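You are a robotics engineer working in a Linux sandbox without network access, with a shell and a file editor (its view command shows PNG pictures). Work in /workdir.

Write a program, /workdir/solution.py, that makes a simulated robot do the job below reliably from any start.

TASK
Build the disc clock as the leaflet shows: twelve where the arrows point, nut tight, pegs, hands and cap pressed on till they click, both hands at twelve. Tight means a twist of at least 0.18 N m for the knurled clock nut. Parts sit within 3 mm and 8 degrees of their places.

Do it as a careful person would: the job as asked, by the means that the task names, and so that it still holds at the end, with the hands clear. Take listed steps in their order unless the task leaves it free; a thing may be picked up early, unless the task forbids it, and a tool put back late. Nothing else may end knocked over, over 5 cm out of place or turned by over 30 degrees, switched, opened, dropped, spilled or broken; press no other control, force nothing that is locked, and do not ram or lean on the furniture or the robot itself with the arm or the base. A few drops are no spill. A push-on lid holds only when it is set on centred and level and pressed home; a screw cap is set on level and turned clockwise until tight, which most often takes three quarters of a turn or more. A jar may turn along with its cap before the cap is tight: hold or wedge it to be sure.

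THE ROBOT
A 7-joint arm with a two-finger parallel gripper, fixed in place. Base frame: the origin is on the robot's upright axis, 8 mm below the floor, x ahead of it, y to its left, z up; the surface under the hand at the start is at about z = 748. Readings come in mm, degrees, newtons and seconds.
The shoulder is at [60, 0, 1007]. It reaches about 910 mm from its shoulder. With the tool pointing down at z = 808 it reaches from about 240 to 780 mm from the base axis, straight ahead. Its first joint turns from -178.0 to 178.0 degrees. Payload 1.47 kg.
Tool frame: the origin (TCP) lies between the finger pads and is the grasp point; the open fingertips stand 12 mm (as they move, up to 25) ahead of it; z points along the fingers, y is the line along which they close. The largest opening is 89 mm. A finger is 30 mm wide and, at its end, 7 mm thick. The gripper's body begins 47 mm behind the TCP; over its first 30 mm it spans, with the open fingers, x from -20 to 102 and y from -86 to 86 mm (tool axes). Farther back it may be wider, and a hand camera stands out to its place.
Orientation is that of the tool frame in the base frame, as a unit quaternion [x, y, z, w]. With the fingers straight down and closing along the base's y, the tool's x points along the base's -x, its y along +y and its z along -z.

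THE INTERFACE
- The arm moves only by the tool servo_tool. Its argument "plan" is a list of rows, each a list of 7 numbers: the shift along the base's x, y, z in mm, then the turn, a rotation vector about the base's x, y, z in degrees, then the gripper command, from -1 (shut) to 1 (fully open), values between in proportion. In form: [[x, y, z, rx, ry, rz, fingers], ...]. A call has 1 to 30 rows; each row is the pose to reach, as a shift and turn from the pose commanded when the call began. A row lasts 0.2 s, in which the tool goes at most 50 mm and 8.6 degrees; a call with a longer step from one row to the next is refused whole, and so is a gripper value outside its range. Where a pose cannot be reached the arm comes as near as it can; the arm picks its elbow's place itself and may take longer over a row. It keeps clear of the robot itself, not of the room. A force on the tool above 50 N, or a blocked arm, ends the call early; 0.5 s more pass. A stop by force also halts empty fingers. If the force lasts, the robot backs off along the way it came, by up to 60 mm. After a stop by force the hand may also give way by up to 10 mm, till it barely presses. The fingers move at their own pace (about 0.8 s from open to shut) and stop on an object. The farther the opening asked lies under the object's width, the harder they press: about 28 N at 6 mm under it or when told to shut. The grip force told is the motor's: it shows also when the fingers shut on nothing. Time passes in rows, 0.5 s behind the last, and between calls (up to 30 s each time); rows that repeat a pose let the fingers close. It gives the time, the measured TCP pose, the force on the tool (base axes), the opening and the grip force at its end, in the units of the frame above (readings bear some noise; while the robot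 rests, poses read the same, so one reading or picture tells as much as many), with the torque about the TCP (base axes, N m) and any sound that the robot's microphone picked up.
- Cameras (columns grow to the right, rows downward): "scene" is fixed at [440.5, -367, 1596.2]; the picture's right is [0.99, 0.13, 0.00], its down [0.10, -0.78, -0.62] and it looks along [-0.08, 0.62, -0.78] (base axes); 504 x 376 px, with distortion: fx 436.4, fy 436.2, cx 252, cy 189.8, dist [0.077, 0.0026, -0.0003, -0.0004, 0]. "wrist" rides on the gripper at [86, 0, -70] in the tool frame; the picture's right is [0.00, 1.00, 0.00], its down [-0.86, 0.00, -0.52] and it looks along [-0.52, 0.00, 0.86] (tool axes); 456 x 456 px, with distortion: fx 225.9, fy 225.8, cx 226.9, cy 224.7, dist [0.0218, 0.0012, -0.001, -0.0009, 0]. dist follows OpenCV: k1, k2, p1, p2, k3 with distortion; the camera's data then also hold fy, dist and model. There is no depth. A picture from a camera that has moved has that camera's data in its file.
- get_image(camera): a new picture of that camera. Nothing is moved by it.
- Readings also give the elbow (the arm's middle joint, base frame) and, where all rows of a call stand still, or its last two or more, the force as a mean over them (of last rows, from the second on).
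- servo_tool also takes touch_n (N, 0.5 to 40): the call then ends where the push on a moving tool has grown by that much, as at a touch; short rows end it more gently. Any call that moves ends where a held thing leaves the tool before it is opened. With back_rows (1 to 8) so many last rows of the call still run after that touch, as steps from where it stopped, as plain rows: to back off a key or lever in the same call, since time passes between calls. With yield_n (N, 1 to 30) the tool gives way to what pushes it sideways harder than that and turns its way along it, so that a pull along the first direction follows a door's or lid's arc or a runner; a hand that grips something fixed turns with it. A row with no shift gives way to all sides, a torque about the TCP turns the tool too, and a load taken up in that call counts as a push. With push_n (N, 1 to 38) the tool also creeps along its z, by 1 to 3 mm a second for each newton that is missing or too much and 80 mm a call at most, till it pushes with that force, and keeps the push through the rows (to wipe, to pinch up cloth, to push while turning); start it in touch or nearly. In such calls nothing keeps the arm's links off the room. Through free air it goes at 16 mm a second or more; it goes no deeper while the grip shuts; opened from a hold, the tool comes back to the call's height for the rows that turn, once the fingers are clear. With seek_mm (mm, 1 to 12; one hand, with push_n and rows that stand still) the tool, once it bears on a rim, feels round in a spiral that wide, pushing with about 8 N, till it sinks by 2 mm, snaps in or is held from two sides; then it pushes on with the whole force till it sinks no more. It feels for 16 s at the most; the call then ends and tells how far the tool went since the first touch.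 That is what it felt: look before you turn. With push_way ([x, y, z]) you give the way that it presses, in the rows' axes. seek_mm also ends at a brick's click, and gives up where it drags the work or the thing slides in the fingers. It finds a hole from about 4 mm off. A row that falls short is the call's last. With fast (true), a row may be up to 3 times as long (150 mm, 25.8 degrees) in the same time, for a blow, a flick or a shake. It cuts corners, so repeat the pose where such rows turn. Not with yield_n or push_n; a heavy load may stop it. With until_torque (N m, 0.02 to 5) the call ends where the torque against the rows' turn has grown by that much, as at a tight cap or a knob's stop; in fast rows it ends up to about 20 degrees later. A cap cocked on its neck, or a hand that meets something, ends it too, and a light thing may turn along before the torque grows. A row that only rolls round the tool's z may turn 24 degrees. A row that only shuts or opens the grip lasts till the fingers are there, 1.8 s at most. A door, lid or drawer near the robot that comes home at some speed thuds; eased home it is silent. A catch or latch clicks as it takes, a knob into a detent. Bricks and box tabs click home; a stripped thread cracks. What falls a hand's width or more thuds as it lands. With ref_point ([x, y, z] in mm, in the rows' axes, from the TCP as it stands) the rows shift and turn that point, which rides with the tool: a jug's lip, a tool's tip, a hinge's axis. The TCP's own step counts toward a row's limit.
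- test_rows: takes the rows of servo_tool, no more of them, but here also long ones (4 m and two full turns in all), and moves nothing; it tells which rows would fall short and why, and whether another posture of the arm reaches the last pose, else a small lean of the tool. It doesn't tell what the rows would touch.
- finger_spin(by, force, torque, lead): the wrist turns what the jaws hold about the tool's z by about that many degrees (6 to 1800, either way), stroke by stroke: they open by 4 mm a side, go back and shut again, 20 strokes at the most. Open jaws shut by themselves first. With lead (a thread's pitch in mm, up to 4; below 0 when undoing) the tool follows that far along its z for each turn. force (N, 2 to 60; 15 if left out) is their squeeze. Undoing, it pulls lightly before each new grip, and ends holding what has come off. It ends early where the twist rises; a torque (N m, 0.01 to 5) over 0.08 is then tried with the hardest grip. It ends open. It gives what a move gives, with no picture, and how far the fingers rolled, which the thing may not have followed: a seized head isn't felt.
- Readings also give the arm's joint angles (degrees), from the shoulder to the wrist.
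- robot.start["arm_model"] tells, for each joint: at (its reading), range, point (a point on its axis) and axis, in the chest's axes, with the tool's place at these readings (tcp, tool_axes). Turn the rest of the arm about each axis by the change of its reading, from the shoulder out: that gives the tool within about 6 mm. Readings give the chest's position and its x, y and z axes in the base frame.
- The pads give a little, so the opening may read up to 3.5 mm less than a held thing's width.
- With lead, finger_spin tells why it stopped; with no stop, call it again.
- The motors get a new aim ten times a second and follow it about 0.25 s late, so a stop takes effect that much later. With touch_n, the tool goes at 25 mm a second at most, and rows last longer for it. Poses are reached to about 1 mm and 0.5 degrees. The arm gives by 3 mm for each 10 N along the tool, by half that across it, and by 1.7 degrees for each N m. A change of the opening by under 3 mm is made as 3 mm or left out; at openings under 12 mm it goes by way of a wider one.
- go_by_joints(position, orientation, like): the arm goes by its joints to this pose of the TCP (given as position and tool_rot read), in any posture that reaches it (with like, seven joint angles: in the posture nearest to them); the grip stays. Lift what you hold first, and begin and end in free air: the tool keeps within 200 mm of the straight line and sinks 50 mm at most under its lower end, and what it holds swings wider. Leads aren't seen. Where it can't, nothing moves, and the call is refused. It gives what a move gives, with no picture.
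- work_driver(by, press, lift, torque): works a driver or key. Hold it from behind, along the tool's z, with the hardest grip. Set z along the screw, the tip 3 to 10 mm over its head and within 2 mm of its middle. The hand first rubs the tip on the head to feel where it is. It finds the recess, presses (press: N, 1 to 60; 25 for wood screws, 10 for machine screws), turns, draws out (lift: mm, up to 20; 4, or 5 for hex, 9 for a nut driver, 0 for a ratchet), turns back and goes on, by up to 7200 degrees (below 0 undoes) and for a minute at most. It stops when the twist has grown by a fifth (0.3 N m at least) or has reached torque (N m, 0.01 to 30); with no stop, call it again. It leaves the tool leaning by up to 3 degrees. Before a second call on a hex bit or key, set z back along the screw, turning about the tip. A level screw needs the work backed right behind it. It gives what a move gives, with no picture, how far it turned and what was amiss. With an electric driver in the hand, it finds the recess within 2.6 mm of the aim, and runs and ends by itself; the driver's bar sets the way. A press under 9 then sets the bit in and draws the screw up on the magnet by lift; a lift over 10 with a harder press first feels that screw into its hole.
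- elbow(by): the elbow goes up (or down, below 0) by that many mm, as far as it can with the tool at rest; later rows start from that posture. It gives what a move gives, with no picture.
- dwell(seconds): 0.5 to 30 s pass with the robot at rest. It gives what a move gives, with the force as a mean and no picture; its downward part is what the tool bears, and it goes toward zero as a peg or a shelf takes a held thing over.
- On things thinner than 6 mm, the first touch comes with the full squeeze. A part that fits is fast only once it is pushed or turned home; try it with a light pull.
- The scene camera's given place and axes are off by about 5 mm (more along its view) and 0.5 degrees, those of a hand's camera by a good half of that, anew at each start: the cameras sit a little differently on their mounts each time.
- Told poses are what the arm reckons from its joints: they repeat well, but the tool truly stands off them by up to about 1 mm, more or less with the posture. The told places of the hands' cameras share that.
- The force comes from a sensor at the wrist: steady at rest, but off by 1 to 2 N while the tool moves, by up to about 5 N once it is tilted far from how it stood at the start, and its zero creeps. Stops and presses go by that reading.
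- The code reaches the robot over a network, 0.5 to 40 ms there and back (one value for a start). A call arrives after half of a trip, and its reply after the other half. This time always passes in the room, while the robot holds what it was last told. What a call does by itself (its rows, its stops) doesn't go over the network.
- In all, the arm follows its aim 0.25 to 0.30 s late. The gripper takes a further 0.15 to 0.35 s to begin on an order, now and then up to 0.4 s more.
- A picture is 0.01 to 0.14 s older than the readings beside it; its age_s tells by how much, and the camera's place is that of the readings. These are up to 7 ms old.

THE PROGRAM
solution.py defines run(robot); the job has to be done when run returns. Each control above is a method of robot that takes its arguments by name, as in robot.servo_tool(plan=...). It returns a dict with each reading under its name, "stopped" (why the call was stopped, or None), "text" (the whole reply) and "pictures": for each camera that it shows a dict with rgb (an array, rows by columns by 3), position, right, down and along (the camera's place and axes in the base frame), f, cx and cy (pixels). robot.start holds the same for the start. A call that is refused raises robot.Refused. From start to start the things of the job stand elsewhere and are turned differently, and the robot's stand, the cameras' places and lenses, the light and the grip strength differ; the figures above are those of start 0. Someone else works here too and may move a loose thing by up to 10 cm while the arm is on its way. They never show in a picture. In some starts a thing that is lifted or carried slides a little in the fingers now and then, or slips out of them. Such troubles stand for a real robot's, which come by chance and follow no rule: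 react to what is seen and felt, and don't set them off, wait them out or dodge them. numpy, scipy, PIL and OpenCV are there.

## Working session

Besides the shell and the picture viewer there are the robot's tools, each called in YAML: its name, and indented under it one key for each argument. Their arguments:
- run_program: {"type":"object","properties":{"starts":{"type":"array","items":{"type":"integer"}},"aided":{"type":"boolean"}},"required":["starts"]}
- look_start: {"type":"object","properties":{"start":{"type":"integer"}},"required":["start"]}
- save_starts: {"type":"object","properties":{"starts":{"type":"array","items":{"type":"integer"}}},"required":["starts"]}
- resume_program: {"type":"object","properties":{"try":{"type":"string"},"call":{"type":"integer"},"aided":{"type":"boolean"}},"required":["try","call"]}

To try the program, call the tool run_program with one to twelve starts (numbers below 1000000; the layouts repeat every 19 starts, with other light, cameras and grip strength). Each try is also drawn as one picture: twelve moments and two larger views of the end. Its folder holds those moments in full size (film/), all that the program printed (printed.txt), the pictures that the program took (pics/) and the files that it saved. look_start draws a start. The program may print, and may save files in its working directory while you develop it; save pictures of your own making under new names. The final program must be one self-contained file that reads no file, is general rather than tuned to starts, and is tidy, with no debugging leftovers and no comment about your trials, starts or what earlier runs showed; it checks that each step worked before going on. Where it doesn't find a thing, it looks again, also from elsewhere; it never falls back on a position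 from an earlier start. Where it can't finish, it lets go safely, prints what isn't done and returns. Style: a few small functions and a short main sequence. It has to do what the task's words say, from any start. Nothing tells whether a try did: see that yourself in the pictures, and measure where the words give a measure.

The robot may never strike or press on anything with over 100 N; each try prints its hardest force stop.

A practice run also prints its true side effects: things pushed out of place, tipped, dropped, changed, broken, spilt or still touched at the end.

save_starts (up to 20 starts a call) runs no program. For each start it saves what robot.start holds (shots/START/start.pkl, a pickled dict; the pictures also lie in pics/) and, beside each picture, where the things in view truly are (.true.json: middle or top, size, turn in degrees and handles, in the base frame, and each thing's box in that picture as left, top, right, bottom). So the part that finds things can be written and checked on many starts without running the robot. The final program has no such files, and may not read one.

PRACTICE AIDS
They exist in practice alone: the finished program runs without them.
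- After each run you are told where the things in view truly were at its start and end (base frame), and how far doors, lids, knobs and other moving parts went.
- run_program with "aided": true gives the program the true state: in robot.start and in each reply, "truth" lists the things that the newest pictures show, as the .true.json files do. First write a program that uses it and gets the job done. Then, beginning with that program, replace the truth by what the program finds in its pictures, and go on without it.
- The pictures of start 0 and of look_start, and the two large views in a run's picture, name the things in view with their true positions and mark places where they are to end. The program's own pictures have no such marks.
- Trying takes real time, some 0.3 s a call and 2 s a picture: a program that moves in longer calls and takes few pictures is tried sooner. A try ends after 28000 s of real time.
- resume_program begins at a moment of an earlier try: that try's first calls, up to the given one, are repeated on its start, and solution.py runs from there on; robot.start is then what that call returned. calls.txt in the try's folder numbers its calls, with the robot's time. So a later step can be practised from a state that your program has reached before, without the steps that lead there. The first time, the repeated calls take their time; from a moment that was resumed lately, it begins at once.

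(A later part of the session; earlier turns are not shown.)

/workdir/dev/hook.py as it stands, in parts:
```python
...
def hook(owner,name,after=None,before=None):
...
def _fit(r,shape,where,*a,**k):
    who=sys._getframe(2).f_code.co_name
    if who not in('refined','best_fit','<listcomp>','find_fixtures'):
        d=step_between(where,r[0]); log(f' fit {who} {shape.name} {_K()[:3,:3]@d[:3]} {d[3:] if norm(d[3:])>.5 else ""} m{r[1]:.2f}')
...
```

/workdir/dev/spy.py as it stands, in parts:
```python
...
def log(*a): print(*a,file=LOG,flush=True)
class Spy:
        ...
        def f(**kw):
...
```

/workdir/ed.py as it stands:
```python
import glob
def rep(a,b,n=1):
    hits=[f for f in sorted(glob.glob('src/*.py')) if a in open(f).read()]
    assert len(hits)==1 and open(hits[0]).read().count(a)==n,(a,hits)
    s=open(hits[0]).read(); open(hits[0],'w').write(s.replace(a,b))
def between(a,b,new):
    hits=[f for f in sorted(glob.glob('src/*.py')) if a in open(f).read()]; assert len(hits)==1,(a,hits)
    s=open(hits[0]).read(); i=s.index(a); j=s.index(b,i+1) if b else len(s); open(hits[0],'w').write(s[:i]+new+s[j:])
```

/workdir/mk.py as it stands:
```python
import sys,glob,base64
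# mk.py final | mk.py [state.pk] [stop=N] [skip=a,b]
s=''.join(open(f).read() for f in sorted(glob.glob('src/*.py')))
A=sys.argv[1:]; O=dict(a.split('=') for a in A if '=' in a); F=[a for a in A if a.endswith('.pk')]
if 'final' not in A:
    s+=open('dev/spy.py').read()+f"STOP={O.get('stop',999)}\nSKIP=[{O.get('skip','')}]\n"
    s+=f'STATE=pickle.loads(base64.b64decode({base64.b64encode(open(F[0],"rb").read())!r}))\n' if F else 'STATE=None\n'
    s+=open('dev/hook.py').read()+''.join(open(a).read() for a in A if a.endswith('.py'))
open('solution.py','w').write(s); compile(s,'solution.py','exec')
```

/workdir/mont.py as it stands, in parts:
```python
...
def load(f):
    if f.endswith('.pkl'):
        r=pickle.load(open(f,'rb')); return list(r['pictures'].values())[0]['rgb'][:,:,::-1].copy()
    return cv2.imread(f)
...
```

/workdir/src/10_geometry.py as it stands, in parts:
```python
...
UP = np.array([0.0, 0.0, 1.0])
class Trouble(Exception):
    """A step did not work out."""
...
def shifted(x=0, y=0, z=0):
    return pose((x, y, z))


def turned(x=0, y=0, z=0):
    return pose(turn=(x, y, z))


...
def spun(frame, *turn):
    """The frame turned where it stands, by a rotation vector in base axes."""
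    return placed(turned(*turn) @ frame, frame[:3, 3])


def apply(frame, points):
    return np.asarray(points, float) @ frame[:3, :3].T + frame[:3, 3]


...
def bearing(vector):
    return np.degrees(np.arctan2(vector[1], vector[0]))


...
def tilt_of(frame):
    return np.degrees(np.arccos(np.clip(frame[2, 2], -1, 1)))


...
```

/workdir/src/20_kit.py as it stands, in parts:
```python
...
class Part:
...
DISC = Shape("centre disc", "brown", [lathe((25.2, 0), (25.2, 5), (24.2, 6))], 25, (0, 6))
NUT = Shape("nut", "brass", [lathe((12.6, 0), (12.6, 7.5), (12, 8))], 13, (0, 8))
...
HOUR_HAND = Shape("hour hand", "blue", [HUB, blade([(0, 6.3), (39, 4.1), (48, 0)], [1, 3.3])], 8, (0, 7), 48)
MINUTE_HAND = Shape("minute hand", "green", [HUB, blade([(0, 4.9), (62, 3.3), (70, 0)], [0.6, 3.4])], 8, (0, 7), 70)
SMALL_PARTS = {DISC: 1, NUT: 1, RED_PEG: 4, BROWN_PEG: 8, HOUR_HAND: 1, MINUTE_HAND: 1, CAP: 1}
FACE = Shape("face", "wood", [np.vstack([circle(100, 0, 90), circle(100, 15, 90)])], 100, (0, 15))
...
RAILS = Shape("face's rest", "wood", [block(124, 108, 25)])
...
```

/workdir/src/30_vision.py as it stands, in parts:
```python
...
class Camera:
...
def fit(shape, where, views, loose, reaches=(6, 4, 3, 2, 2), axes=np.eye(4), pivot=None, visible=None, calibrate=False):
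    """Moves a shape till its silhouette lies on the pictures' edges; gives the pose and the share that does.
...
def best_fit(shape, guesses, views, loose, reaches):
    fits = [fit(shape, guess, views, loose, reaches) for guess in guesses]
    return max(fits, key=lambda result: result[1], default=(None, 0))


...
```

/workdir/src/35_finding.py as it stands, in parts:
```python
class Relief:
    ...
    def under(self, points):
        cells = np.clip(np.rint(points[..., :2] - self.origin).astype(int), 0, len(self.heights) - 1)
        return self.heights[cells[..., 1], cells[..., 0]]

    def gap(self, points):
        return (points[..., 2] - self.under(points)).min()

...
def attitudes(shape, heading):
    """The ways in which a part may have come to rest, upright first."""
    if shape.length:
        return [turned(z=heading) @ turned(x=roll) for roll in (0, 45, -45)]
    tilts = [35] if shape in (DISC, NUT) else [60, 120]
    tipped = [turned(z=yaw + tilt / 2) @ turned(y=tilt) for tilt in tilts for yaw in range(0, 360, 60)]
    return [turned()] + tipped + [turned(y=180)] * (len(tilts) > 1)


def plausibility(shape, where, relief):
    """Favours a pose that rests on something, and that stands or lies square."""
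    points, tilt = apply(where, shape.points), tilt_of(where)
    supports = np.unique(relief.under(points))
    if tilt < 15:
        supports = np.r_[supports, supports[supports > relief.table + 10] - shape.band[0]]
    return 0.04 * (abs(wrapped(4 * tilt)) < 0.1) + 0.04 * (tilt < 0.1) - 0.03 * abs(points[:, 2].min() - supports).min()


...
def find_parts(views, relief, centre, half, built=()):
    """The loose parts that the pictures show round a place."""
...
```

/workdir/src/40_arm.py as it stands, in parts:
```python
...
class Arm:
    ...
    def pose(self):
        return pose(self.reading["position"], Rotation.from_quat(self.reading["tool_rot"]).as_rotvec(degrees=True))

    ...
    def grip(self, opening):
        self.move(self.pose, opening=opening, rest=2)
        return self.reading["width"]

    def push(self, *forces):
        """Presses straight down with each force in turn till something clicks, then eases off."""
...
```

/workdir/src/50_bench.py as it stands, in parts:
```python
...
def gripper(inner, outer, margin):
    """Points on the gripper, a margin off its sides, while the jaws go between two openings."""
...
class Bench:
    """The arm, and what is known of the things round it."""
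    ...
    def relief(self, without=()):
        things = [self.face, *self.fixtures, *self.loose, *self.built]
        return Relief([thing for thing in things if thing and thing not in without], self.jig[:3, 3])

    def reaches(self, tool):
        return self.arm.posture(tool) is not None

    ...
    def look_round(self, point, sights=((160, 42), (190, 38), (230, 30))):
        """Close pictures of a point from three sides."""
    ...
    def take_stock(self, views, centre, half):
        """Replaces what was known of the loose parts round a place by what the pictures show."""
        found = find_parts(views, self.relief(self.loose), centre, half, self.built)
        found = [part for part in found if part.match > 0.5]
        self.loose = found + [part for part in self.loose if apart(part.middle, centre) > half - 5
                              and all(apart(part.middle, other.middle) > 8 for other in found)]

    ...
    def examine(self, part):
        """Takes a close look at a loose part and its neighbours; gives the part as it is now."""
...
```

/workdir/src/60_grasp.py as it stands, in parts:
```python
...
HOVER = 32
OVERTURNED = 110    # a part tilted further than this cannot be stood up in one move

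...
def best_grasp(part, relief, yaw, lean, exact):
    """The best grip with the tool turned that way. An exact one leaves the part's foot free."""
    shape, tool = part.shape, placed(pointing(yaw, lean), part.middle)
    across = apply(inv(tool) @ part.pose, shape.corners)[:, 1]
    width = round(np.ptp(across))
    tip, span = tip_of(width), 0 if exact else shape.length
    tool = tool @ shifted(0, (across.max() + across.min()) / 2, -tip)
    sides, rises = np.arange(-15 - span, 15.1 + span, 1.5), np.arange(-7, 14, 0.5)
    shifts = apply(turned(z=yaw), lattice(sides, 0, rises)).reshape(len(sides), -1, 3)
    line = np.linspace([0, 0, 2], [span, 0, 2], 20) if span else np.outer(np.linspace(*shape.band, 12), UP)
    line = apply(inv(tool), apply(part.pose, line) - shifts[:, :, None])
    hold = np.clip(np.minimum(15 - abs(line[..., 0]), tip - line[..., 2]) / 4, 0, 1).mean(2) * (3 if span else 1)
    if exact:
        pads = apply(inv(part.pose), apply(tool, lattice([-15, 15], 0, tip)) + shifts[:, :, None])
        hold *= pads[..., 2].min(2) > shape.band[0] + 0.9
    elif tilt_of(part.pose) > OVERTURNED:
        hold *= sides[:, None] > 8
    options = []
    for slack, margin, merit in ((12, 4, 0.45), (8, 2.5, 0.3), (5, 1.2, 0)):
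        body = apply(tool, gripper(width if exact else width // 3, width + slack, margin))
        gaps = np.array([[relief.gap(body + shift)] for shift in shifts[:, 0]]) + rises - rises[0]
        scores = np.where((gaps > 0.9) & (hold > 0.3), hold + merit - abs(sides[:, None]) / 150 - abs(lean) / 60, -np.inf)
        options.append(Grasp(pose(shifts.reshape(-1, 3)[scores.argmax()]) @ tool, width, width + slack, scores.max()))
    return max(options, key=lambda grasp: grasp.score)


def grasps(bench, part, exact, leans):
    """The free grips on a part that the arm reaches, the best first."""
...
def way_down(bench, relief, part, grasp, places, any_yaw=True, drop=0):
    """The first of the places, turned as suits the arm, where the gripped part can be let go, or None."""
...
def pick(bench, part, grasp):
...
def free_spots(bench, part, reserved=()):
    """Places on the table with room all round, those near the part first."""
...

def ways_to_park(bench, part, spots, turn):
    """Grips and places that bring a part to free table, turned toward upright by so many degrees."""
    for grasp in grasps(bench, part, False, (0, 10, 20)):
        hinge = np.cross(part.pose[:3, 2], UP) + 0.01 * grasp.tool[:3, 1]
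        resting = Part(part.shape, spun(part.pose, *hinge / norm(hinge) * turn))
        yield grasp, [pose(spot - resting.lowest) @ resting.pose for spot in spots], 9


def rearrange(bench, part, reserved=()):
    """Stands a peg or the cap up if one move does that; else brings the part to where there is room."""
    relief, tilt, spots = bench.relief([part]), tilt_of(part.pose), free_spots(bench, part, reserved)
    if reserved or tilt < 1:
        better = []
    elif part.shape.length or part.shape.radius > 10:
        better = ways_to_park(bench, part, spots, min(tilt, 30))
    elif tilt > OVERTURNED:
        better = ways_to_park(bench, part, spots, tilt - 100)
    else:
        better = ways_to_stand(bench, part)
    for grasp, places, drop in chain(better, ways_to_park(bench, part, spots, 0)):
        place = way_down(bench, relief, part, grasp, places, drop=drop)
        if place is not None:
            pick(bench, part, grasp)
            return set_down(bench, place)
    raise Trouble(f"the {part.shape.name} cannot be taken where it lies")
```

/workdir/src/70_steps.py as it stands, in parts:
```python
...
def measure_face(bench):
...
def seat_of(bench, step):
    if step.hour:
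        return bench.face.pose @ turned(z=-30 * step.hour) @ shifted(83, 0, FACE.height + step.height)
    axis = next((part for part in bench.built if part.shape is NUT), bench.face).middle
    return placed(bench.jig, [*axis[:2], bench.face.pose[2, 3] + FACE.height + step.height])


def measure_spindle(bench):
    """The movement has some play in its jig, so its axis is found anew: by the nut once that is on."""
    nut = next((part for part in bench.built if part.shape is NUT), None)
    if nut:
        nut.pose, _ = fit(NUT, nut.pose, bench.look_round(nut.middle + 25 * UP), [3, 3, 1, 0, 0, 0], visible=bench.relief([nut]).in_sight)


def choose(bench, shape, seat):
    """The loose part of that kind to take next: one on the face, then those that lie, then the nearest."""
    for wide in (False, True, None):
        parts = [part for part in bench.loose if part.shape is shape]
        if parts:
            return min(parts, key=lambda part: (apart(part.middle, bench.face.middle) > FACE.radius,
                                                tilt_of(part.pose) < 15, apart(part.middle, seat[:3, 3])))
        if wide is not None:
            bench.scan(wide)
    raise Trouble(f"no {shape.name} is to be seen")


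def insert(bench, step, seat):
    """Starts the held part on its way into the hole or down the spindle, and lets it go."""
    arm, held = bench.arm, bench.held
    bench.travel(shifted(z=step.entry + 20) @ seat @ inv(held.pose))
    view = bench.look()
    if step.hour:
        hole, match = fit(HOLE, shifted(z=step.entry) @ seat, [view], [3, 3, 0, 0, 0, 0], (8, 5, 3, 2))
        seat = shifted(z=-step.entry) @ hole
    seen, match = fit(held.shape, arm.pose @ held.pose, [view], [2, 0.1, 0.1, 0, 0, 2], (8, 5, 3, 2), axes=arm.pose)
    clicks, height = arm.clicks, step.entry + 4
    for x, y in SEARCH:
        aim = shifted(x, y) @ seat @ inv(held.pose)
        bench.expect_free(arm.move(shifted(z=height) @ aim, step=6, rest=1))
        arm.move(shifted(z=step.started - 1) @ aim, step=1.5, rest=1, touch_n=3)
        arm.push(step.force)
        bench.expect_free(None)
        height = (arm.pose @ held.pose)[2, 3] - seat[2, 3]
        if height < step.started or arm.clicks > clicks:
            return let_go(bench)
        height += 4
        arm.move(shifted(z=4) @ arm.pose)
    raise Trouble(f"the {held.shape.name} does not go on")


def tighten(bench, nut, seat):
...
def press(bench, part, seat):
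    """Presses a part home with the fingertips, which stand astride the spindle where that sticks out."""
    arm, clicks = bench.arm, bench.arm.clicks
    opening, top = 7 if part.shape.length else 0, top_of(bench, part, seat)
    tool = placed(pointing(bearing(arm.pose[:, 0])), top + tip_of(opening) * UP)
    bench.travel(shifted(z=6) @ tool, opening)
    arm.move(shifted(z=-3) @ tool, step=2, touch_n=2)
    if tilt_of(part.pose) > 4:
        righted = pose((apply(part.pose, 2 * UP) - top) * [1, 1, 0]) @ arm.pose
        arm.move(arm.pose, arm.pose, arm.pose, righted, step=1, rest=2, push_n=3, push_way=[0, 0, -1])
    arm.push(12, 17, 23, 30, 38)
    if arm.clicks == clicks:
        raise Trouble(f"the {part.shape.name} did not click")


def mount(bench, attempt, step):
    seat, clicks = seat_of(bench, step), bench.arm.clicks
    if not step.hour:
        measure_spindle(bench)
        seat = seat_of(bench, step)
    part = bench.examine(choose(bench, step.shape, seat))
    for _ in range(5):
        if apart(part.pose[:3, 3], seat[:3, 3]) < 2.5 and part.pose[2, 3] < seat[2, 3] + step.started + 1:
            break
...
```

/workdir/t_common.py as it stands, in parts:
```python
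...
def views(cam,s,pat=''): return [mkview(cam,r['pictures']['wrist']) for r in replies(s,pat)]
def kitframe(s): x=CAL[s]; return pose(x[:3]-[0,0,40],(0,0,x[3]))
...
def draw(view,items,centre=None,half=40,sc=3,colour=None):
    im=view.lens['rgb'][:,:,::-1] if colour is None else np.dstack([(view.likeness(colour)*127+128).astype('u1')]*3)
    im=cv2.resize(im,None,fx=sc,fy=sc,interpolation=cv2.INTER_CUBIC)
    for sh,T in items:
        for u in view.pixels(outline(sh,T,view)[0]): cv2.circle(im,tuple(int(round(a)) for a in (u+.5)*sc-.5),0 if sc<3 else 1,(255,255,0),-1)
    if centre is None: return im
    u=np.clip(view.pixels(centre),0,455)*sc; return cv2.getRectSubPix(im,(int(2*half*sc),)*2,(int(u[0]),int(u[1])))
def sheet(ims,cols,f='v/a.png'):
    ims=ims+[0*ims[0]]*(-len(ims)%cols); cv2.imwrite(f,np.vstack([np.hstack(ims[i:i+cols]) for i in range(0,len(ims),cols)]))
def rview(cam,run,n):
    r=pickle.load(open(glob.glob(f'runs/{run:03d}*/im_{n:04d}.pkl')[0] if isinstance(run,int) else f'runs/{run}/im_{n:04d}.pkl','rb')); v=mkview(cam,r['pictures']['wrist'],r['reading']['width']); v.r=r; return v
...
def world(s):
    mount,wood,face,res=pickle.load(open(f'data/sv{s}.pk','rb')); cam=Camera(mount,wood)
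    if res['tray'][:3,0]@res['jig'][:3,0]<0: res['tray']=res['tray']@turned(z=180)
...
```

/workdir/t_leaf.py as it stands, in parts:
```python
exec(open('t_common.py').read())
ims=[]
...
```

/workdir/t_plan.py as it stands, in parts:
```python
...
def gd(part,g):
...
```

View /workdir/runs/023_start1/film.png

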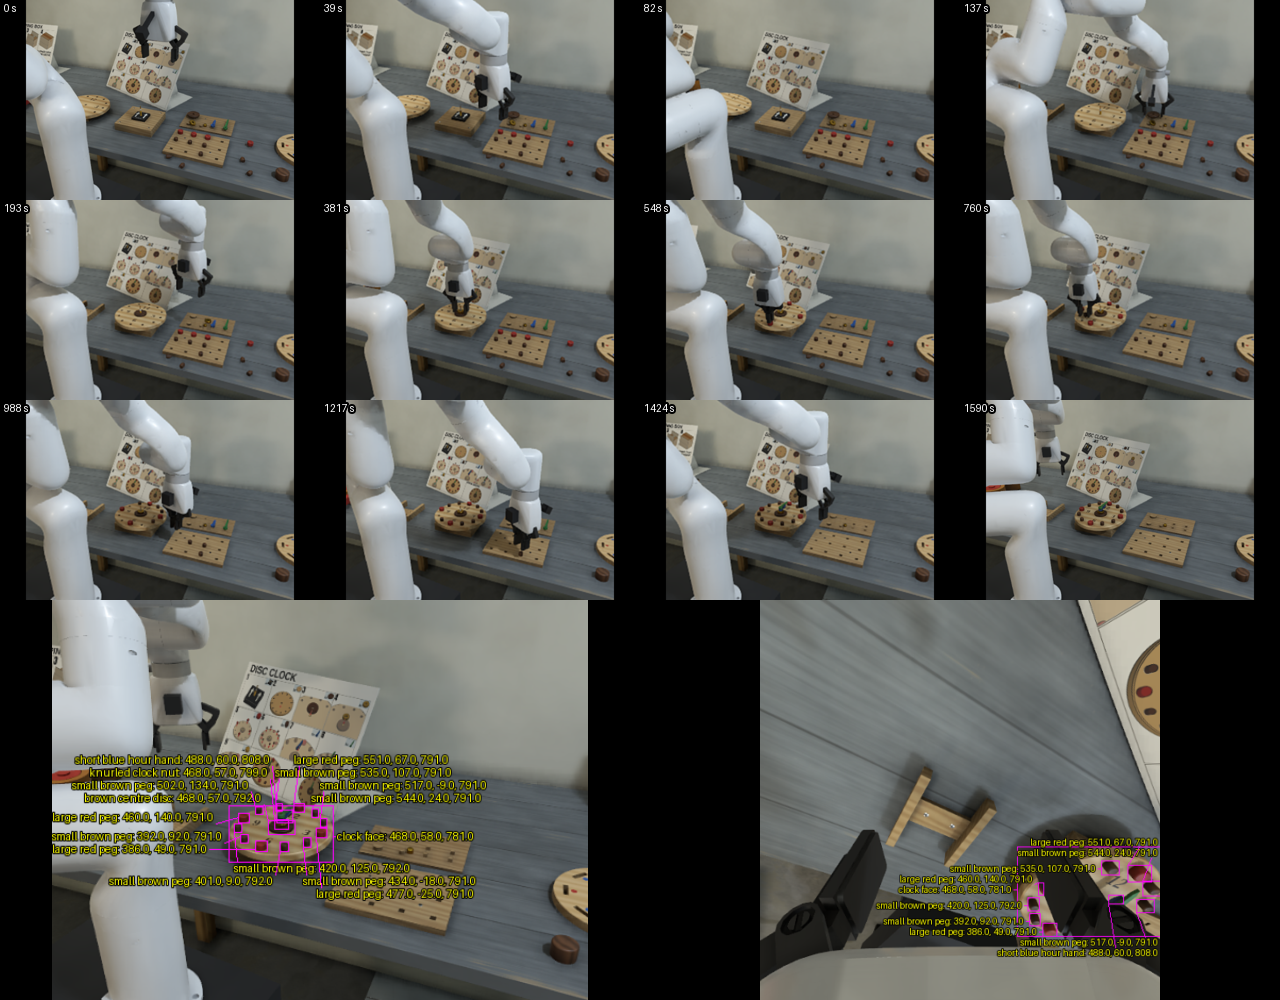

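```bash
cd /workdir && sed -n '/^#745/,/^#767/p' runs/023_start1/log.txt | sed 's/<[^>]*>//' | cut -c1-330; grep -h -o 'heard: [^|]*' runs/0*/log.txt | sort | uniq -c;  sed -n '/^#684/,/^#690/p' runs/022_start1/log.txt | sed 's/<[^>]*>//' | cut -c1-330; ls runs/023_start1/im_07[4-7]*
```

```text
#745 servo {'plan': 3} t1361 [409.8  88.2  33.8] F [-0.2  0.2 -0.3] w 16.1 q [-2  2 78]  
picked sc0.35 o5 lean0 w16.1 at [11.5 -0.  22.5] 
#746 servo {'plan': 2} t1362 [409.8  87.4  58.3] F [-0.1 -0.4 -0.9] w 16.1 q [-2  1 78]  
#747 go_by {'like': [8.0, -7.5, 0.0, 137.8, 0.1, 50.0, 1.4]} t1364 [255.1 -11.7 151.4] F [ 0.2  0.4 -0.3] w 16.1 q [4 1 1]  
#748 servo {'plan': 4} t1366 [255.5 -11.6 126.5] F [-0.1  0.2 -0.2] w 16.1 q [4 1 1]  
#749 image
 fit insert minute hand [-0.2  0.3 -0. ] [ 0.  -0.   0.8] m0.72
#750 servo {'plan': 4} t1367 [255.4 -11.3 110.9] F [-0.3  0.4 -0.2] w 16.1 q [4 0 1]  
#751 servo {'plan': 9, 'touch_n': 3} t1369 [255.2 -11.5 107.1] F [-0.2 -0.1 -0.3] w 16.1 q [4 0 1]  stopped in row 4: the force on the tool changed by as much as was asked; the commanded pose now lies on the row's line, as far along as the tool got
#752 servo {'plan': 7, 'push_n': 10, 'push_way': [0, 0, -1], 'yield_n': 1} t1371 [255.6 -10.7  94.3] F [-0.5 -3.9 12.4] w 16.1 q [4 0 1]  
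#753 servo {'plan': 7, 'push_n': 1, 'push_way': [0, 0, -1], 'yield_n': 1} t1373 [255.5 -11.6  94.4] F [-0.6  0.9  0.3] w 16.1 q [4 0 1]  
 push (10,) clicks 0 [255.5  -0.2  68.3] 
#754 servo {'plan': 3} t1374 [255.5 -11.6  94.4] F [-0.4  0.1 -0.4] w 24.0 q [4 0 1]  
let go minute hand [255.5  -0.2  71.8] t0 y90 m1.00 
#755 servo {'plan': 2} t1375 [255.3 -11.8 119.5] F [-0.3  0.1 -0.8] w 24.0 q [4 1 1]  
#756 servo {'plan': 3} t1377 [255.1 -11.7 118.8] F [-0.3  0.1 -0.5] w 7.9 q [4 1 1]  
#757 go_by {'like': [7.9, -3.5, 0.0, 137.3, 0.0, 46.2, 1.6]} t1378 [255.7  -0.1 131.3] F [-0.3  0.3 -0.6] w 7.9 q [4 0 1]  
#758 servo {'plan': 4} t1379 [256.   -0.4 106. ] F [-0.4  0.3 -0.7] w 7.9 q [4 0 1]  
#759 servo {'plan': 5, 'touch_n': 2} t1381 [255.4   0.1  99.4] F [-0.3 -0.6 -0.3] w 3.1 q [4 0 2]  stopped in row 5: the force on the tool changed by as much as was asked; the commanded pose now lies on the row's line, as far along as the tool got
#760 servo {'plan': 7, 'push_n': 12, 'push_way': [0, 0, -1], 'yield_n': 1} t1383 [255.4   0.9  99.2] F [-0.3 -0.4 11.4] w 3.1 q [4 0 2]  
#761 servo {'plan': 7, 'push_n': 17, 'push_way': [0, 0, -1], 'yield_n': 1} t1385 [255.4   0.9  99. ] F [-0.1 -0.1 17.4] w 3.1 q [4 0 2]  
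#762 servo {'plan': 7, 'push_n': 23, 'push_way': [0, 0, -1], 'yield_n': 1} t1387 [255.5   0.8  98.9] F [-0.7 -1.5 23.2] w 3.1 q [4 0 1]  
#763 servo {'plan': 7, 'push_n': 30, 'push_way': [0, 0, -1], 'yield_n': 1} t1389 [255.4   0.9  98.9] F [-0.1 -0.8 29.2] w 3.1 q [4 0 2]  
#764 servo {'plan': 7, 'push_n': 38, 'push_way': [0, 0, -1], 'yield_n': 1} t1391 [255.5   0.9  98.7] F [-0.2 -0.8 39. ] w 3.1 q [4 0 1]  
#765 servo {'plan': 7, 'push_n': 1, 'push_way': [0, 0, -1], 'yield_n': 1} t1393 [255.5  -1.2  99.3] F [0.2 2.8 1.8] w 3.1 q [4 0 2]  
 push (12, 17, 23, 30, 38) clicks 0 [255.5  -1.2  99.3] 
!!! TROUBLE the minute hand did not click call 765
#766 servo {'plan': 2} t1394 [255.9  -3.5 121.9] F [-0.1  0.1 -4.5] w 3.1 q [4 0 1]  
#767 servo {'plan': 3} t1396 [256.   -3.2 121.6] F [-0.2  0.2 -0.4] w 88.8 q [4 0 1]  
     17 heard: snap
      3 heard: snap 
#684 go_by {'like': [8.1, -2.9, 0.0, 137.5, -0.1, 45.5, 1.7]} t1272 [253.7  -0.1 126.3] F [-0.1  0.1 -0.9] w 16.1 q [10  1  2]  
#685 image
 fit insert hour hand [-0.  0. -0.]  m0.61
#686 servo {'plan': 4} t1273 [255.5  -0.7 110.6] F [ 0.   0.2 -0.4] w 16.1 q [10  0  1]  
#687 servo {'plan': 15, 'touch_n': 3} t1276 [254.8   0.4  92.6] F [ 0.4  0.3 -0.1] w 16.1 q [10 -1  2]  stopped in row 15: the force on the tool changed by as much as was asked; the commanded pose now lies on the row's line, as far along as the tool got
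#688 servo {'plan': 7, 'push_n': 10, 'push_way': [0, 0, -1], 'yield_n': 1} t1278 [255.   1.  88.] F [ 0.7 -1.  11. ] w 16.1 q [10 -1  2]  heard: snap
#689 servo {'plan': 7, 'push_n': 1, 'push_way': [0, 0, -1], 'yield_n': 1} t1280 [255.    0.4  87.9] F [-0.1  1.3  0.4] w 16.1 q [10 -1  2]  
 push (10,) clicks 13 [255.    0.4  61.9] 
#690 servo {'plan': 3} t1282 [255.    0.4  87.9] F [-0.2  0.1 -0.2] w 24.0 q [10 -1  2]  
runs/023_start1/im_0742.pkl
runs/023_start1/im_0749.pkl
runs/023_start1/im_0769.pkl
runs/023_start1/im_0771.pkl
runs/023_start1/im_0773.pkl
runs/023_start1/im_0775.pkl
runs/023_start1/im_0777.pkl
runs/023_start1/im_0779.pkl
```

```bash
cd /workdir && cat > sv.py <<'E'
# sv.py run_dir x,y,z(kit) half scale n n n ...  : crops round a kit point
exec(open('t_common.py').read())
run=sys.argv[1]; S=pickle.load(open(sorted(glob.glob(f'runs/{run}/state_*.pk'))[-1],'rb')); cam=Camera(S['mount'],S['wood']); K=S['jig']@turned(z=-90)@shifted(-255)
c=apply(K,[float(a) for a in sys.argv[2].split(',')]); half=int(sys.argv[3]); sc=float(sys.argv[4])
ims=[draw(rview(cam,run,int(n)),[],c if half else None,half,sc) for n in sys.argv[5:]]
for im,n in zip(ims,sys.argv[5:]): cv2.putText(im,n,(3,14),0,.5,(0,255,0),1)
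sheet(ims,min(len(ims),1500//ims[0].shape[1]))
E
python sv.py 023_start1 255,10,70 60 3 749 769 771 773 775 777 779
```

```text
(no output)
```

View /workdir/v/a.png

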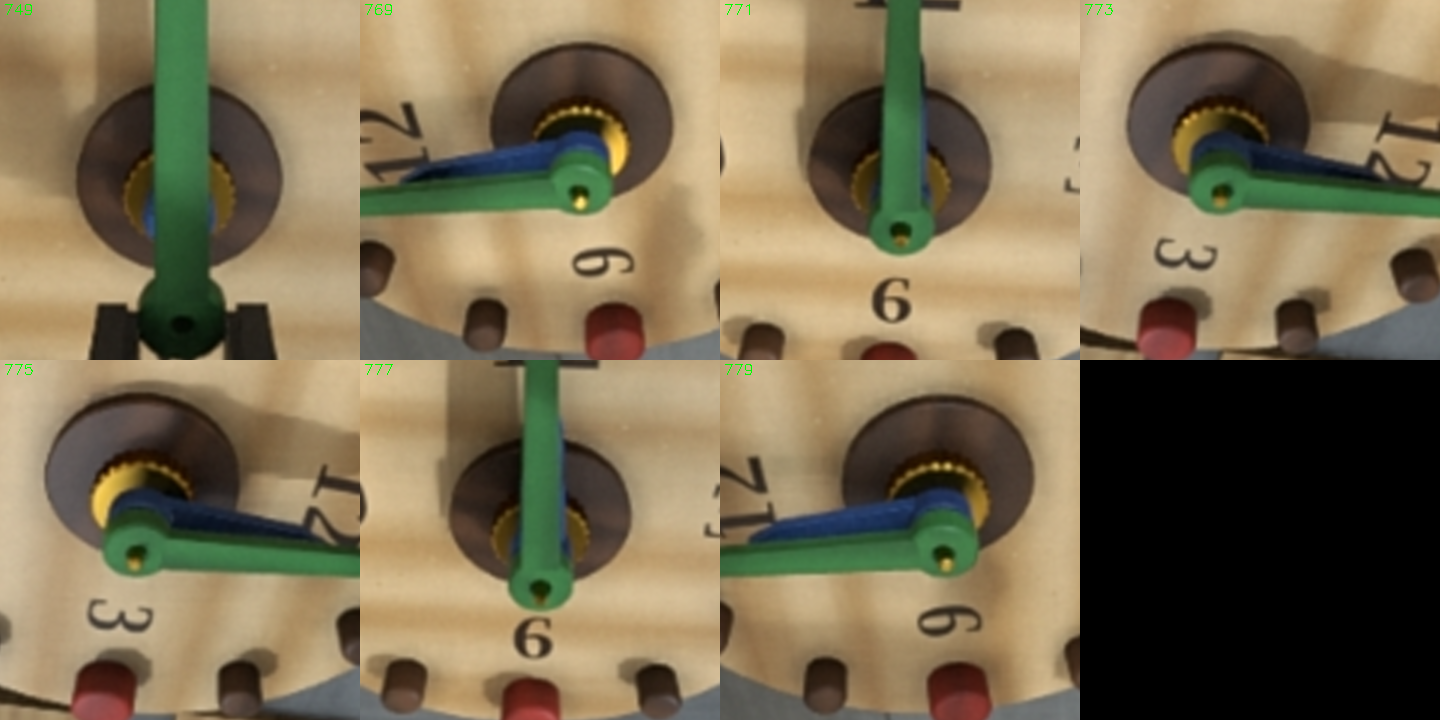

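```bash
cd /workdir
cat > e1.py <<'E'
from ed import *
rep('for roll in (0, 45, -45)]','for roll in (0, 45, -45, 135, -135, 180)]')
between('    line = np.linspace([0, 0, 2]','    if exact:\n        pads','''    axis, length = (apply(inv(tool), apply(part.pose, line) - shifts[:, :, None]) for line in
                    (np.outer(np.linspace(*shape.band, 12), UP), np.linspace([0, 0, 2], [span, 0, 2], 20)))
    hold, on_blade = (np.clip(np.minimum(15 - abs(line[..., 0]), tip - line[..., 2]) / 4, 0, 1).mean(2) for line in (axis, length))
    if span:
        hold = np.maximum(hold * (abs(part.pose[2, 2]) > 0.9), 3 * on_blade)
''')
rep('    elif tilt_of(part.pose) > OVERTURNED:\n        hold','    elif tilt_of(part.pose) > OVERTURNED and not span:\n        hold')
rep('def ways_to_park(bench, part, spots, turn):','def ways_to_park(bench, part, spots, turn, leans=(0, 10, 20)):')
rep('grasps(bench, part, False, (0, 10, 20))','grasps(bench, part, False, leans)')
rep('''    elif part.shape.length or part.shape.radius > 10:''','''    elif part.shape.length and tilt > OVERTURNED:
        better = ways_to_park(bench, part, spots, 114, [33])
    elif part.shape.length or part.shape.radius > 10:''')
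rep('''    arm.push(12, 17, 23, 30, 38)
''','''    arm.push(12, 17, 23, 30, 38)
    if opening:
        arm.grip(20)
''')
E
python e1.py; cat > t_ex.py <<'E'
# t_ex.py run x,y n n n : re-run take_stock on run pictures
exec(open('t_common.py').read())
class Fake: pass
SH={s.name:s for s in list(globals().values()) if isinstance(s,Shape)}
def load(run,n):
    S=pickle.load(open([f for f in sorted(glob.glob(f'runs/{run}/state_*.pk')) if int(f[-7:-3])<=n][-1],'rb'))
    r=Fake(); r.start=dict(pickle.load(open(f'runs/{run}/im_{n:04d}.pkl','rb'))['reading'],arm_model=S['model']); b=Bench(r); f=lambda L:[Part(SH[n],p) for n,p in L if n in SH]
    b.camera.mount,b.camera.wood,b.jig,b.arm.opening=S['mount'],S['wood'],S['jig'],S['opening']
    b.fixtures,b.loose,b.built,b.face=f(S['fixtures']),f(S['loose']),f(S['built']),f(S['face'])[0]
    return b,b.jig@turned(z=-90)@shifted(-255)
def pd(p): return f'{p.shape.name} {apply(inv(K),p.middle).round(1)} t{tilt_of(p.pose):.0f} y{bearing((inv(K)@p.pose)[:,0 if tilt_of(p.pose)<5 or p.shape.length else 2]):.0f} m{p.match:.2f}'
if sys.argv[0]=='t_ex.py':
    run=sys.argv[1]; ns=list(map(int,sys.argv[3:])); b,K=load(run,ns[0]); c=apply(K,[*map(float,sys.argv[2].split(',')),8]); c[2]=b.relief(b.loose).under(c)+6
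    vs=[rview(b.camera,run,n) for n in ns]; found=list(find_parts(vs,b.relief(b.loose),c,45,b.built))
    for p in found: print(pd(p))
    sheet([draw(v,[(p.shape,p.pose) for p in found],c,80,3) for v in vs],3)
E
python t_ex.py 023_start1 421,87 734 736 738; python t_ex.py 022_start1 425,128 736 738 740; python t_ex.py 022_start1 572,60 700 703 705; cat TF; bash TF | tail -40
```

```text
minute hand [421.1  87.1   9.7] t177 y-5 m0.75
minute hand [572.   59.5  17.6] t0 y90 m0.85
(python t_find.py `seq 1 9`;python t_close.py `seq 1 9` >/tmp/c) > /tmp/a & (python t_find.py `seq 10 19`;python t_close.py `seq 10 19` >/tmp/d) >/tmp/b; wait; cat /tmp/a /tmp/b | sed 's/EXTRA \(cap\|minute hand\) [^;]*t0 m0.[7-9].//g'; cat /tmp/c /tmp/d | grep -o '^[0-9]*\|BAD[^;]*\|?... t[1-9][^;]*' | tr '\n' ';'
1 4s min 0.72 BAD brown peg [ 675 -145   11] t126 m0.84 true t90 e4.6; ; 
2 4s min 0.72 ; 
3 4s min 0.75 EXTRA cap [483  75  12] t90 m0.80; 
4 4s min 0.71 BAD brown peg [ 635 -120    9] t75 m0.81 true t90 e1.6; ; 
5 4s min 0.76 BAD brown peg [ 231 -170    8] t75 m0.85 true t90 e1.0; BAD brown peg [575 -74  20] t180 m0.78 true t0 e5.4; ; 
6 4s min 0.72 BAD brown peg [ 607 -141    8] t77 m0.74 true t90 e2.3; ; 
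7 4s min 0.64 ; 
8 4s min 0.78 ; 
9 4s min 0.72 ; MISSED long green minute hand [570.  95.  17.]
10 4s min 0.73 ; 
11 4s min 0.74 ; 
12 4s min 0.77 BAD brown peg [ 630 -153    8] t112 m0.82 true t90 e1.9; ; 
13 4s min 0.80 ; 
14 4s min 0.66 BAD brown peg [394 -52  11] t162 m0.66 true t180 e1.9; ; 
15 4s min 0.62 ; 
16 4s min 0.64 ; 
17 4s min 0.80 BAD brown peg [ 636 -155   10] t54 m0.80 true t90 e4.0; ; 
18 4s min 0.63 ; 
19 4s min 0.75 ; 
1;2;3;?cap t90 0.73;4;5;6;7;8;9;10;11;BADnut t25/36 e1.8 0.90;?min t137 0.77;12;13;BADred t175/0 e6.1 0.90;14;BADhou t28/38 e1.5 0.81;15;BADhou t42/54 e0.9 0.80;16;17;BADhou t30/39 e1.3 0.85;18;BADred t140/43 e7.9 0.74;BADred t90/90 e3.1 0.81;BADhou t36/46 e1.2 0.77;19;Traceback (most recent call last):
  File "/workdir/t_ex.py", line 14, in <module>
    vs=[rview(b.camera,run,n) for n in ns]; found=list(find_parts(vs,b.relief(b.loose),c,45,b.built))
        ~~~~~^^^^^^^^^^^^^^^^
  File "<string>", line 27, in rview
FileNotFoundError: [Errno 2] No such file or directory: 'runs/022_start1/im_0738.pkl'
```

```bash
cd /workdir && cat > t4.py <<'E'
exec(open('t_ex.py').read())
ims=[]
for run,c,ns,yaw in (('023_start1',[421,87,10],(734,736,738),-5),('022_start1',[572,59.5,17.6],(700,703,705),90)):
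    b,K=load(run,ns[0]); vs=[rview(b.camera,run,n) for n in ns]; rel=b.relief(b.loose); R=[]
    for roll in (0,180):
        T=K@pose(c,(0,0,yaw))@turned(x=roll)@pose(-MINUTE_HAND.middle)
        for loose in ([4,4,4,0,0,20],[4,4,4,20,20,20]):
            W,m=fit(MINUTE_HAND,T,vs,loose,visible=rel.in_sight); print(roll,pd(Part(MINUTE_HAND,W,m)),plausibility(MINUTE_HAND,W,rel)); R.append((m,W))
    W=max(R,key=lambda r:r[0])[1]
    ims+=[draw(v,[(MINUTE_HAND,W)],apply(W,[25,0,0]),62,4) for v in vs]
sheet(ims,3)
E
python t4.py
```

```text
0 minute hand [421.2  87.1  11.2] t0 y-5 m0.69 0.04033929521448954
0 minute hand [421.2  87.1  11.1] t2 y-5 m0.69 -0.025413985249524557
180 minute hand [421.2  87.2   9.2] t180 y-5 m0.72 0.01876260002013055
180 minute hand [421.1  87.1   9.7] t177 y-5 m0.76 -0.0159278818915152
0 minute hand [572.   59.5  17.6] t0 y90 m0.78 0.07322823211820718
0 minute hand [571.9  59.4  17.9] t1 y90 m0.79 -0.005602280949887017
180 minute hand [571.9  59.5  14.8] t180 y90 m0.65 -0.05349489308721785
180 minute hand [572.   59.5  16. ] t178 y90 m0.70 -0.06419410622787154
```

View /workdir/v/a.png

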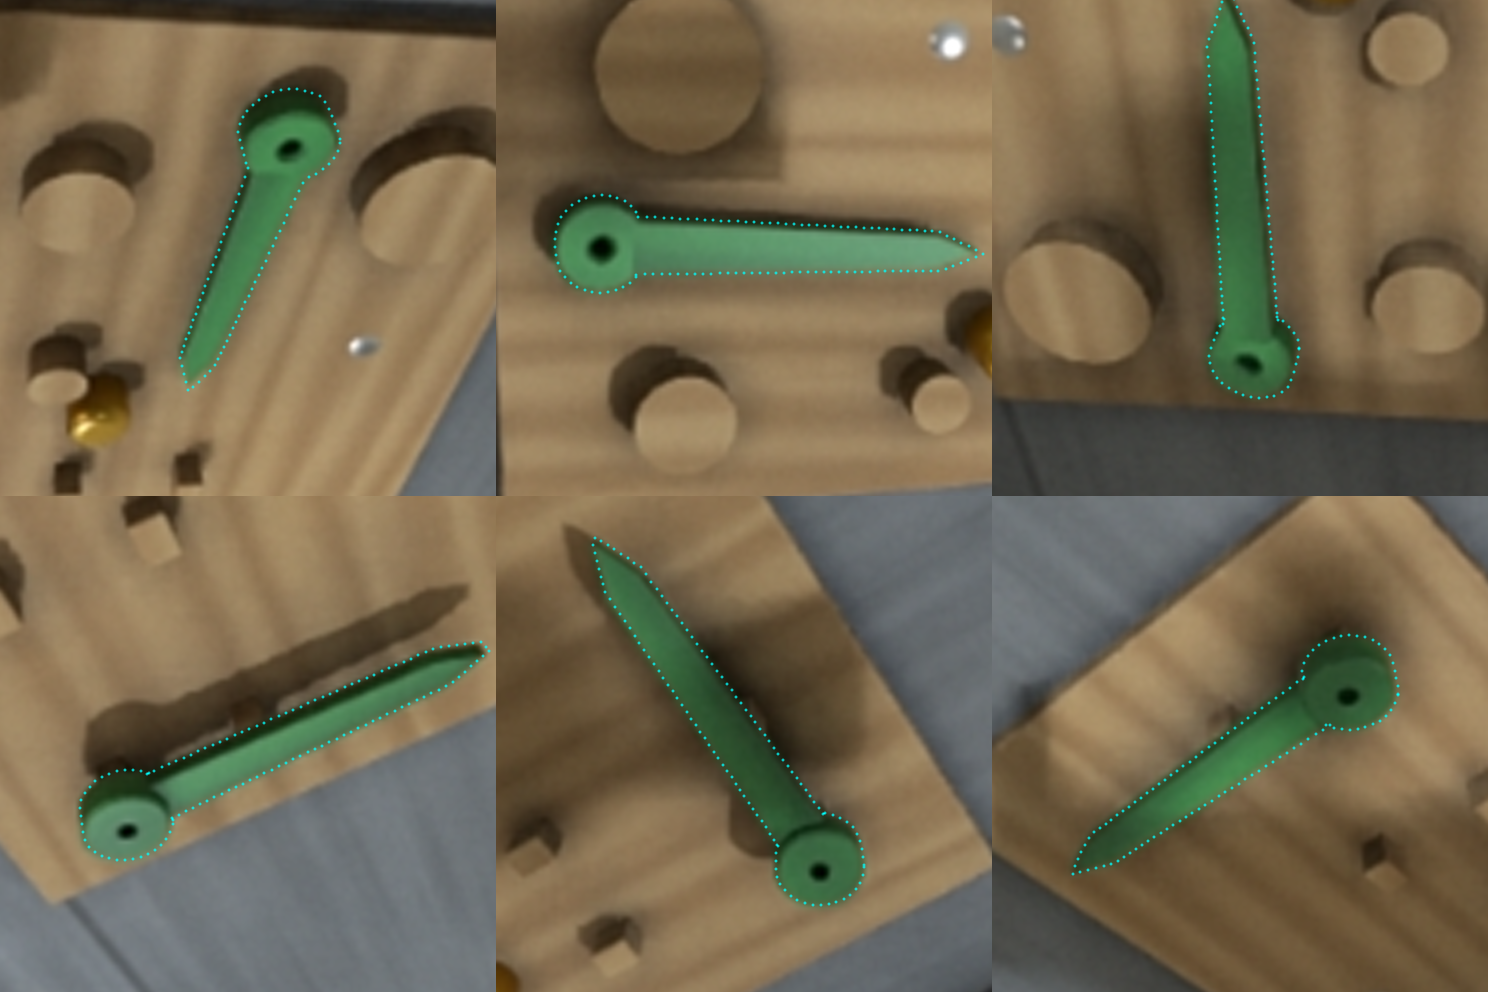

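```bash
cd /workdir && python - <<'E'
from ed import *
rep('0.04 * (tilt < 0.1) - 0.03','0.04 * (tilt < 0.1 and not shape.length) - 0.03')
E
cat > t4.py <<'E'
exec(open('t_plan.py').read().split('for s in map')[0])
for s in (6,8,14,15,17,18,1,2,11):
    r=Fake(); r.start=pickle.load(open(f'shots/{s}/start.pkl','rb')); b=Bench(r); K=inv(kitframe(s))
    cam,face,fx,rel=world(s); b.camera=cam; b.jig=fx[0].pose; b.fixtures=fx+[Part(RAILS,face@shifted(z=-25))]; b.face=Part(FACE,face)
    b.take_stock(views(cam,s,'zone')+views(cam,s,'tray'),fx[2].pose[:3,3],330)
    for part in b.loose:
        if part.shape in (HOUR_HAND,NUT) and tilt_of(part.pose)>8:
            spots=free_spots(b,part); relief=b.relief([part])
            print(s,part.shape.name,tilt_of(part.pose).round(),apply(K,spots[0]))
            for g,places,drop in list(ways_to_park(b,part,spots,30))[:2]:
                T=places[0]@inv(part.pose)@g.tool
                print('   ',gd(part,g),'tilt',tilt_of(places[0]).round(),'gap',relief.gap(apply(T,gripper(g.width,g.width+7,1.5))).round(1),'reach',sum(b.reaches(spun(T,0,0,y)) for y in range(0,360,30)), way_down(b,relief,part,g,places,drop=9) is not None)
E
python t4.py
```

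```text
6 hour hand 31.0 [674.84 -90.41   0.63]
    [sc0.42 o12 lean0 x52 d6.5] tilt 1.0 gap -10.9 reach 11 False
8 hour hand 33.0 [ 124.91 -110.28    0.98]
    [sc0.57 o12 lean0 x50 d6.5] tilt 3.0 gap -28.3 reach 10 False
    [sc-0.24 o5 lean10 x45 d12.0] tilt 3.0 gap -26.8 reach 11 False
14 hour hand 30.0 [ 124.9  -109.29    0.46]
    [sc0.49 o12 lean0 x49 d6.0] tilt 1.0 gap -28.0 reach 10 False
15 hour hand 44.0 [ 124.92 -109.75    0.62]
    [sc1.58 o12 lean0 x32 d7.0] tilt 14.0 gap -27.8 reach 10 False
    [sc0.46 o8 lean10 x30 d9.9] tilt 14.0 gap -24.5 reach 10 False
17 hour hand 33.0 [ 124.76 -109.55    0.85]
    [sc0.79 o12 lean0 x45 d6.5] tilt 3.0 gap -28.2 reach 10 False
18 hour hand 39.0 [665.24 -20.4    1.62]
    [sc0.42 o12 lean0 x50 d6.5] tilt 9.0 gap -9.7 reach 8 False
1 nut 28.0 [135.   100.69   0.76]
    [sc0.75 o12 lean0 x-0 d0.5] tilt 2.0 gap -229.7 reach 10 True
    [sc0.72 o12 lean10 x-3 d1.9] tilt 2.0 gap -20.6 reach 10 True
2 nut 38.0 [645.16  20.65   0.46]
    [sc0.87 o12 lean0 x0 d1.5] tilt 8.0 gap -7.7 reach 11 True
    [sc0.83 o12 lean0 x-0 d1.5] tilt 8.0 gap -3.8 reach 10 True
11 nut 33.0 [655.45 -87.93   0.62]
    [sc0.79 o12 lean0 x-0 d1.0] tilt 3.0 gap -4.4 reach 10 True
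    [sc0.79 o12 lean0 x-0 d1.0] tilt 4.0 gap -8.6 reach 10 True
```

```bash
cd /workdir && cat > e1.py <<'E'
from ed import *
rep('for spot in spots], 9','for spot in spots], 13')
between('def measure_spindle(bench):','def choose(','''def inspect_spindle(bench, step):
    """Finds the spindle's axis anew, as the movement has play in its jig; gives the step's part if it is on it."""
    seat = seat_of(bench, step)
    views = bench.look_round(bench.face.middle + 40 * UP)
    for nut in (part for part in bench.built if part.shape is NUT):
        nut.pose, _ = fit(NUT, nut.pose, views, [3, 3, 1, 0, 0, 0], visible=bench.relief([nut]).in_sight)
    guesses = [shifted(z=rise) @ seat @ pose(step.shape.middle, (roll, 0, 0)) @ pose(-step.shape.middle)
               for rise in (0, 5) for roll in (0, 180)[:1 + bool(step.shape.length)]]
    part = Part(step.shape, *best_fit(step.shape, guesses, views, [1, 1, 4, 5, 5, 15], (10, 6, 4, 3, 2)))
    return part if part.match > 0.5 and part.pose[2, 3] > seat[2, 3] - 2.5 else None


''')
between('def mount(bench','STEPS = ','''def fetch(bench, part, seat):
    """Takes the part upright, once it has been stood up or moved as needed; gives the seat, turned to suit the grip."""
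    for _ in range(5):
        if tilt_of(part.pose) < UPRIGHT:
            part.pose, relief = pose(part.middle - part.shape.middle, (0, 0, bearing(part.pose[:, 0]))), bench.relief([part])
            for grasp in grasps(bench, part, True, (0, 6, 12)):
                place = way_down(bench, relief, part, grasp, [shifted(z=1) @ seat], not part.shape.length)
                if place is not None:
                    pick(bench, part, grasp)
                    return shifted(z=-1) @ place
        part = bench.examine(rearrange(bench, part))
    raise Trouble(f"the {part.shape.name} cannot be set upright")


def mount(bench, attempt, step):
    clicks, part = bench.arm.clicks, None if step.hour else inspect_spindle(bench, step)
    seat = seat_of(bench, step)
    if part:
        bench.loose = [part] + [other for other in bench.loose if other.shape is not step.shape]
    else:
        part = bench.examine(choose(bench, step.shape, seat))
    if not is_started(part, step, seat):
        part = insert(bench, step, fetch(bench, part, seat))
    if step.shape is NUT:
        tighten(bench, part, seat)
    elif step.shape is not DISC and bench.arm.clicks == clicks:
        press(bench, part, seat)
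    bench.loose.remove(part)
    bench.built.append(Part(step.shape, seat))
    if step.shape in (DISC, NUT):
        measure_face(bench)


''')
rep('def insert(bench, step, seat):','''def is_started(part, step, seat):
    off = inv(seat) @ part.pose
    return (norm(off[:2, 3]) < 3 and off[2, 3] < step.started + 1 and tilt_of(off) < 25
            and (not part.shape.length or abs(bearing(off[:, 0])) < 4))


def insert(bench, step, seat):''')
rep('OVERTURNED = 110 ','UPRIGHT = 8         # a part tilted less than this is taken to stand\nOVERTURNED = 110 ')
rep('tilt_of(part.pose) < 15, apart','tilt_of(part.pose) < UPRIGHT, apart')
rep('opening, top = 7 if','opening, top = 9 if')
E
python e1.py; sed -i "s/if who not in('refined'/if who not in('refined'/" dev/hook.py; cat >> dev/hook.py <<'E'
hook(None,'inspect_spindle',lambda r,b,s:log('on spindle',r and pd(r)))
hook(None,'best_fit',lambda r,sh,*a:log(' best_fit',pd(Part(sh,*r))) if sh in SMALL_PARTS else 0)
E
python mk.py runs/022_start1/state_0690.pk
```

```text
(no output)
```

resume_program:
  try: "023_start1"
  call: 713
  aided: true

```text
start 1: the program ran to its end; ended at 1467 s after 95 calls; force stops 0; side effects: none; picture: runs/024_start1/film.png
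truly, at the start (base frame, mm): clock face middle [439.0, 311.0, 776.0], turned -83.0 degrees; brown centre disc middle [606.0, -108.0, 760.0], turned -91.0 degrees; small brown peg middle [328.0, -135.0, 750.0], turned -142.0 degrees; small brown peg middle [309.0, -191.0, 750.0], turned -82.0 degrees; small brown peg middle [375.0, -225.0, 758.0], turned -83.0 degrees; small brown peg middle [371.0, -378.0, 750.0], turned -21.0 degrees; small brown peg middle [413.0, -120.0, 758.0], turned -83.0 degrees; small brown peg middle [419.0, -170.0, 758.0], turned -83.0 degrees; small brown peg middle [425.0, -219.0, 758.0], turned -83.0 degrees; small brown peg middle [424.0, -345.0, 750.0], turned 20.0 degrees; large red peg middle [463.0, -114.0, 758.0], turned -83.0 degrees; large red peg middle [469.0, -164.0, 758.0], turned -83.0 degrees; large red peg middle [474.0, -214.0, 758.0], turned -83.0 degrees; large red peg middle [516.0, -350.0, 752.0], turned -115.0 degrees; knurled clock nut middle [545.0, -129.0, 759.0], turned -85.0 degrees; short blue hour hand middle [578.0, -203.0, 761.0], turned -83.0 degrees
truly, at the end (base frame, mm): clock face middle [468.0, 57.0, 781.0], turned -84.0 degrees; brown centre disc middle [467.0, 57.0, 792.0], turned 84.0 degrees; small brown peg middle [544.0, 23.0, 791.0], turned 157.0 degrees; small brown peg middle [516.0, -10.0, 791.0], turned 110.0 degrees; small brown peg middle [420.0, 125.0, 792.0], turned -33.0 degrees; small brown peg middle [434.0, -18.0, 791.0], turned 114.0 degrees; small brown peg middle [502.0, 133.0, 791.0], turned -51.0 degrees; small brown peg middle [401.0, 9.0, 792.0], turned -52.0 degrees; small brown peg middle [392.0, 91.0, 791.0], turned -105.0 degrees; small brown peg middle [535.0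, 106.0, 791.0], turned 145.0 degrees; large red peg middle [550.0, 66.0, 791.0], turned -100.0 degrees; large red peg middle [476.0, -25.0, 791.0], turned -75.0 degrees; large red peg middle [385.0, 49.0, 791.0], turned -42.0 degrees; large red peg middle [460.0, 140.0, 791.0], turned -52.0 degrees; knurled clock nut middle [468.0, 57.0, 799.0], turned 77.0 degrees; short blue hour hand middle [488.0, 59.0, 808.0], turned -84.0 degrees
```

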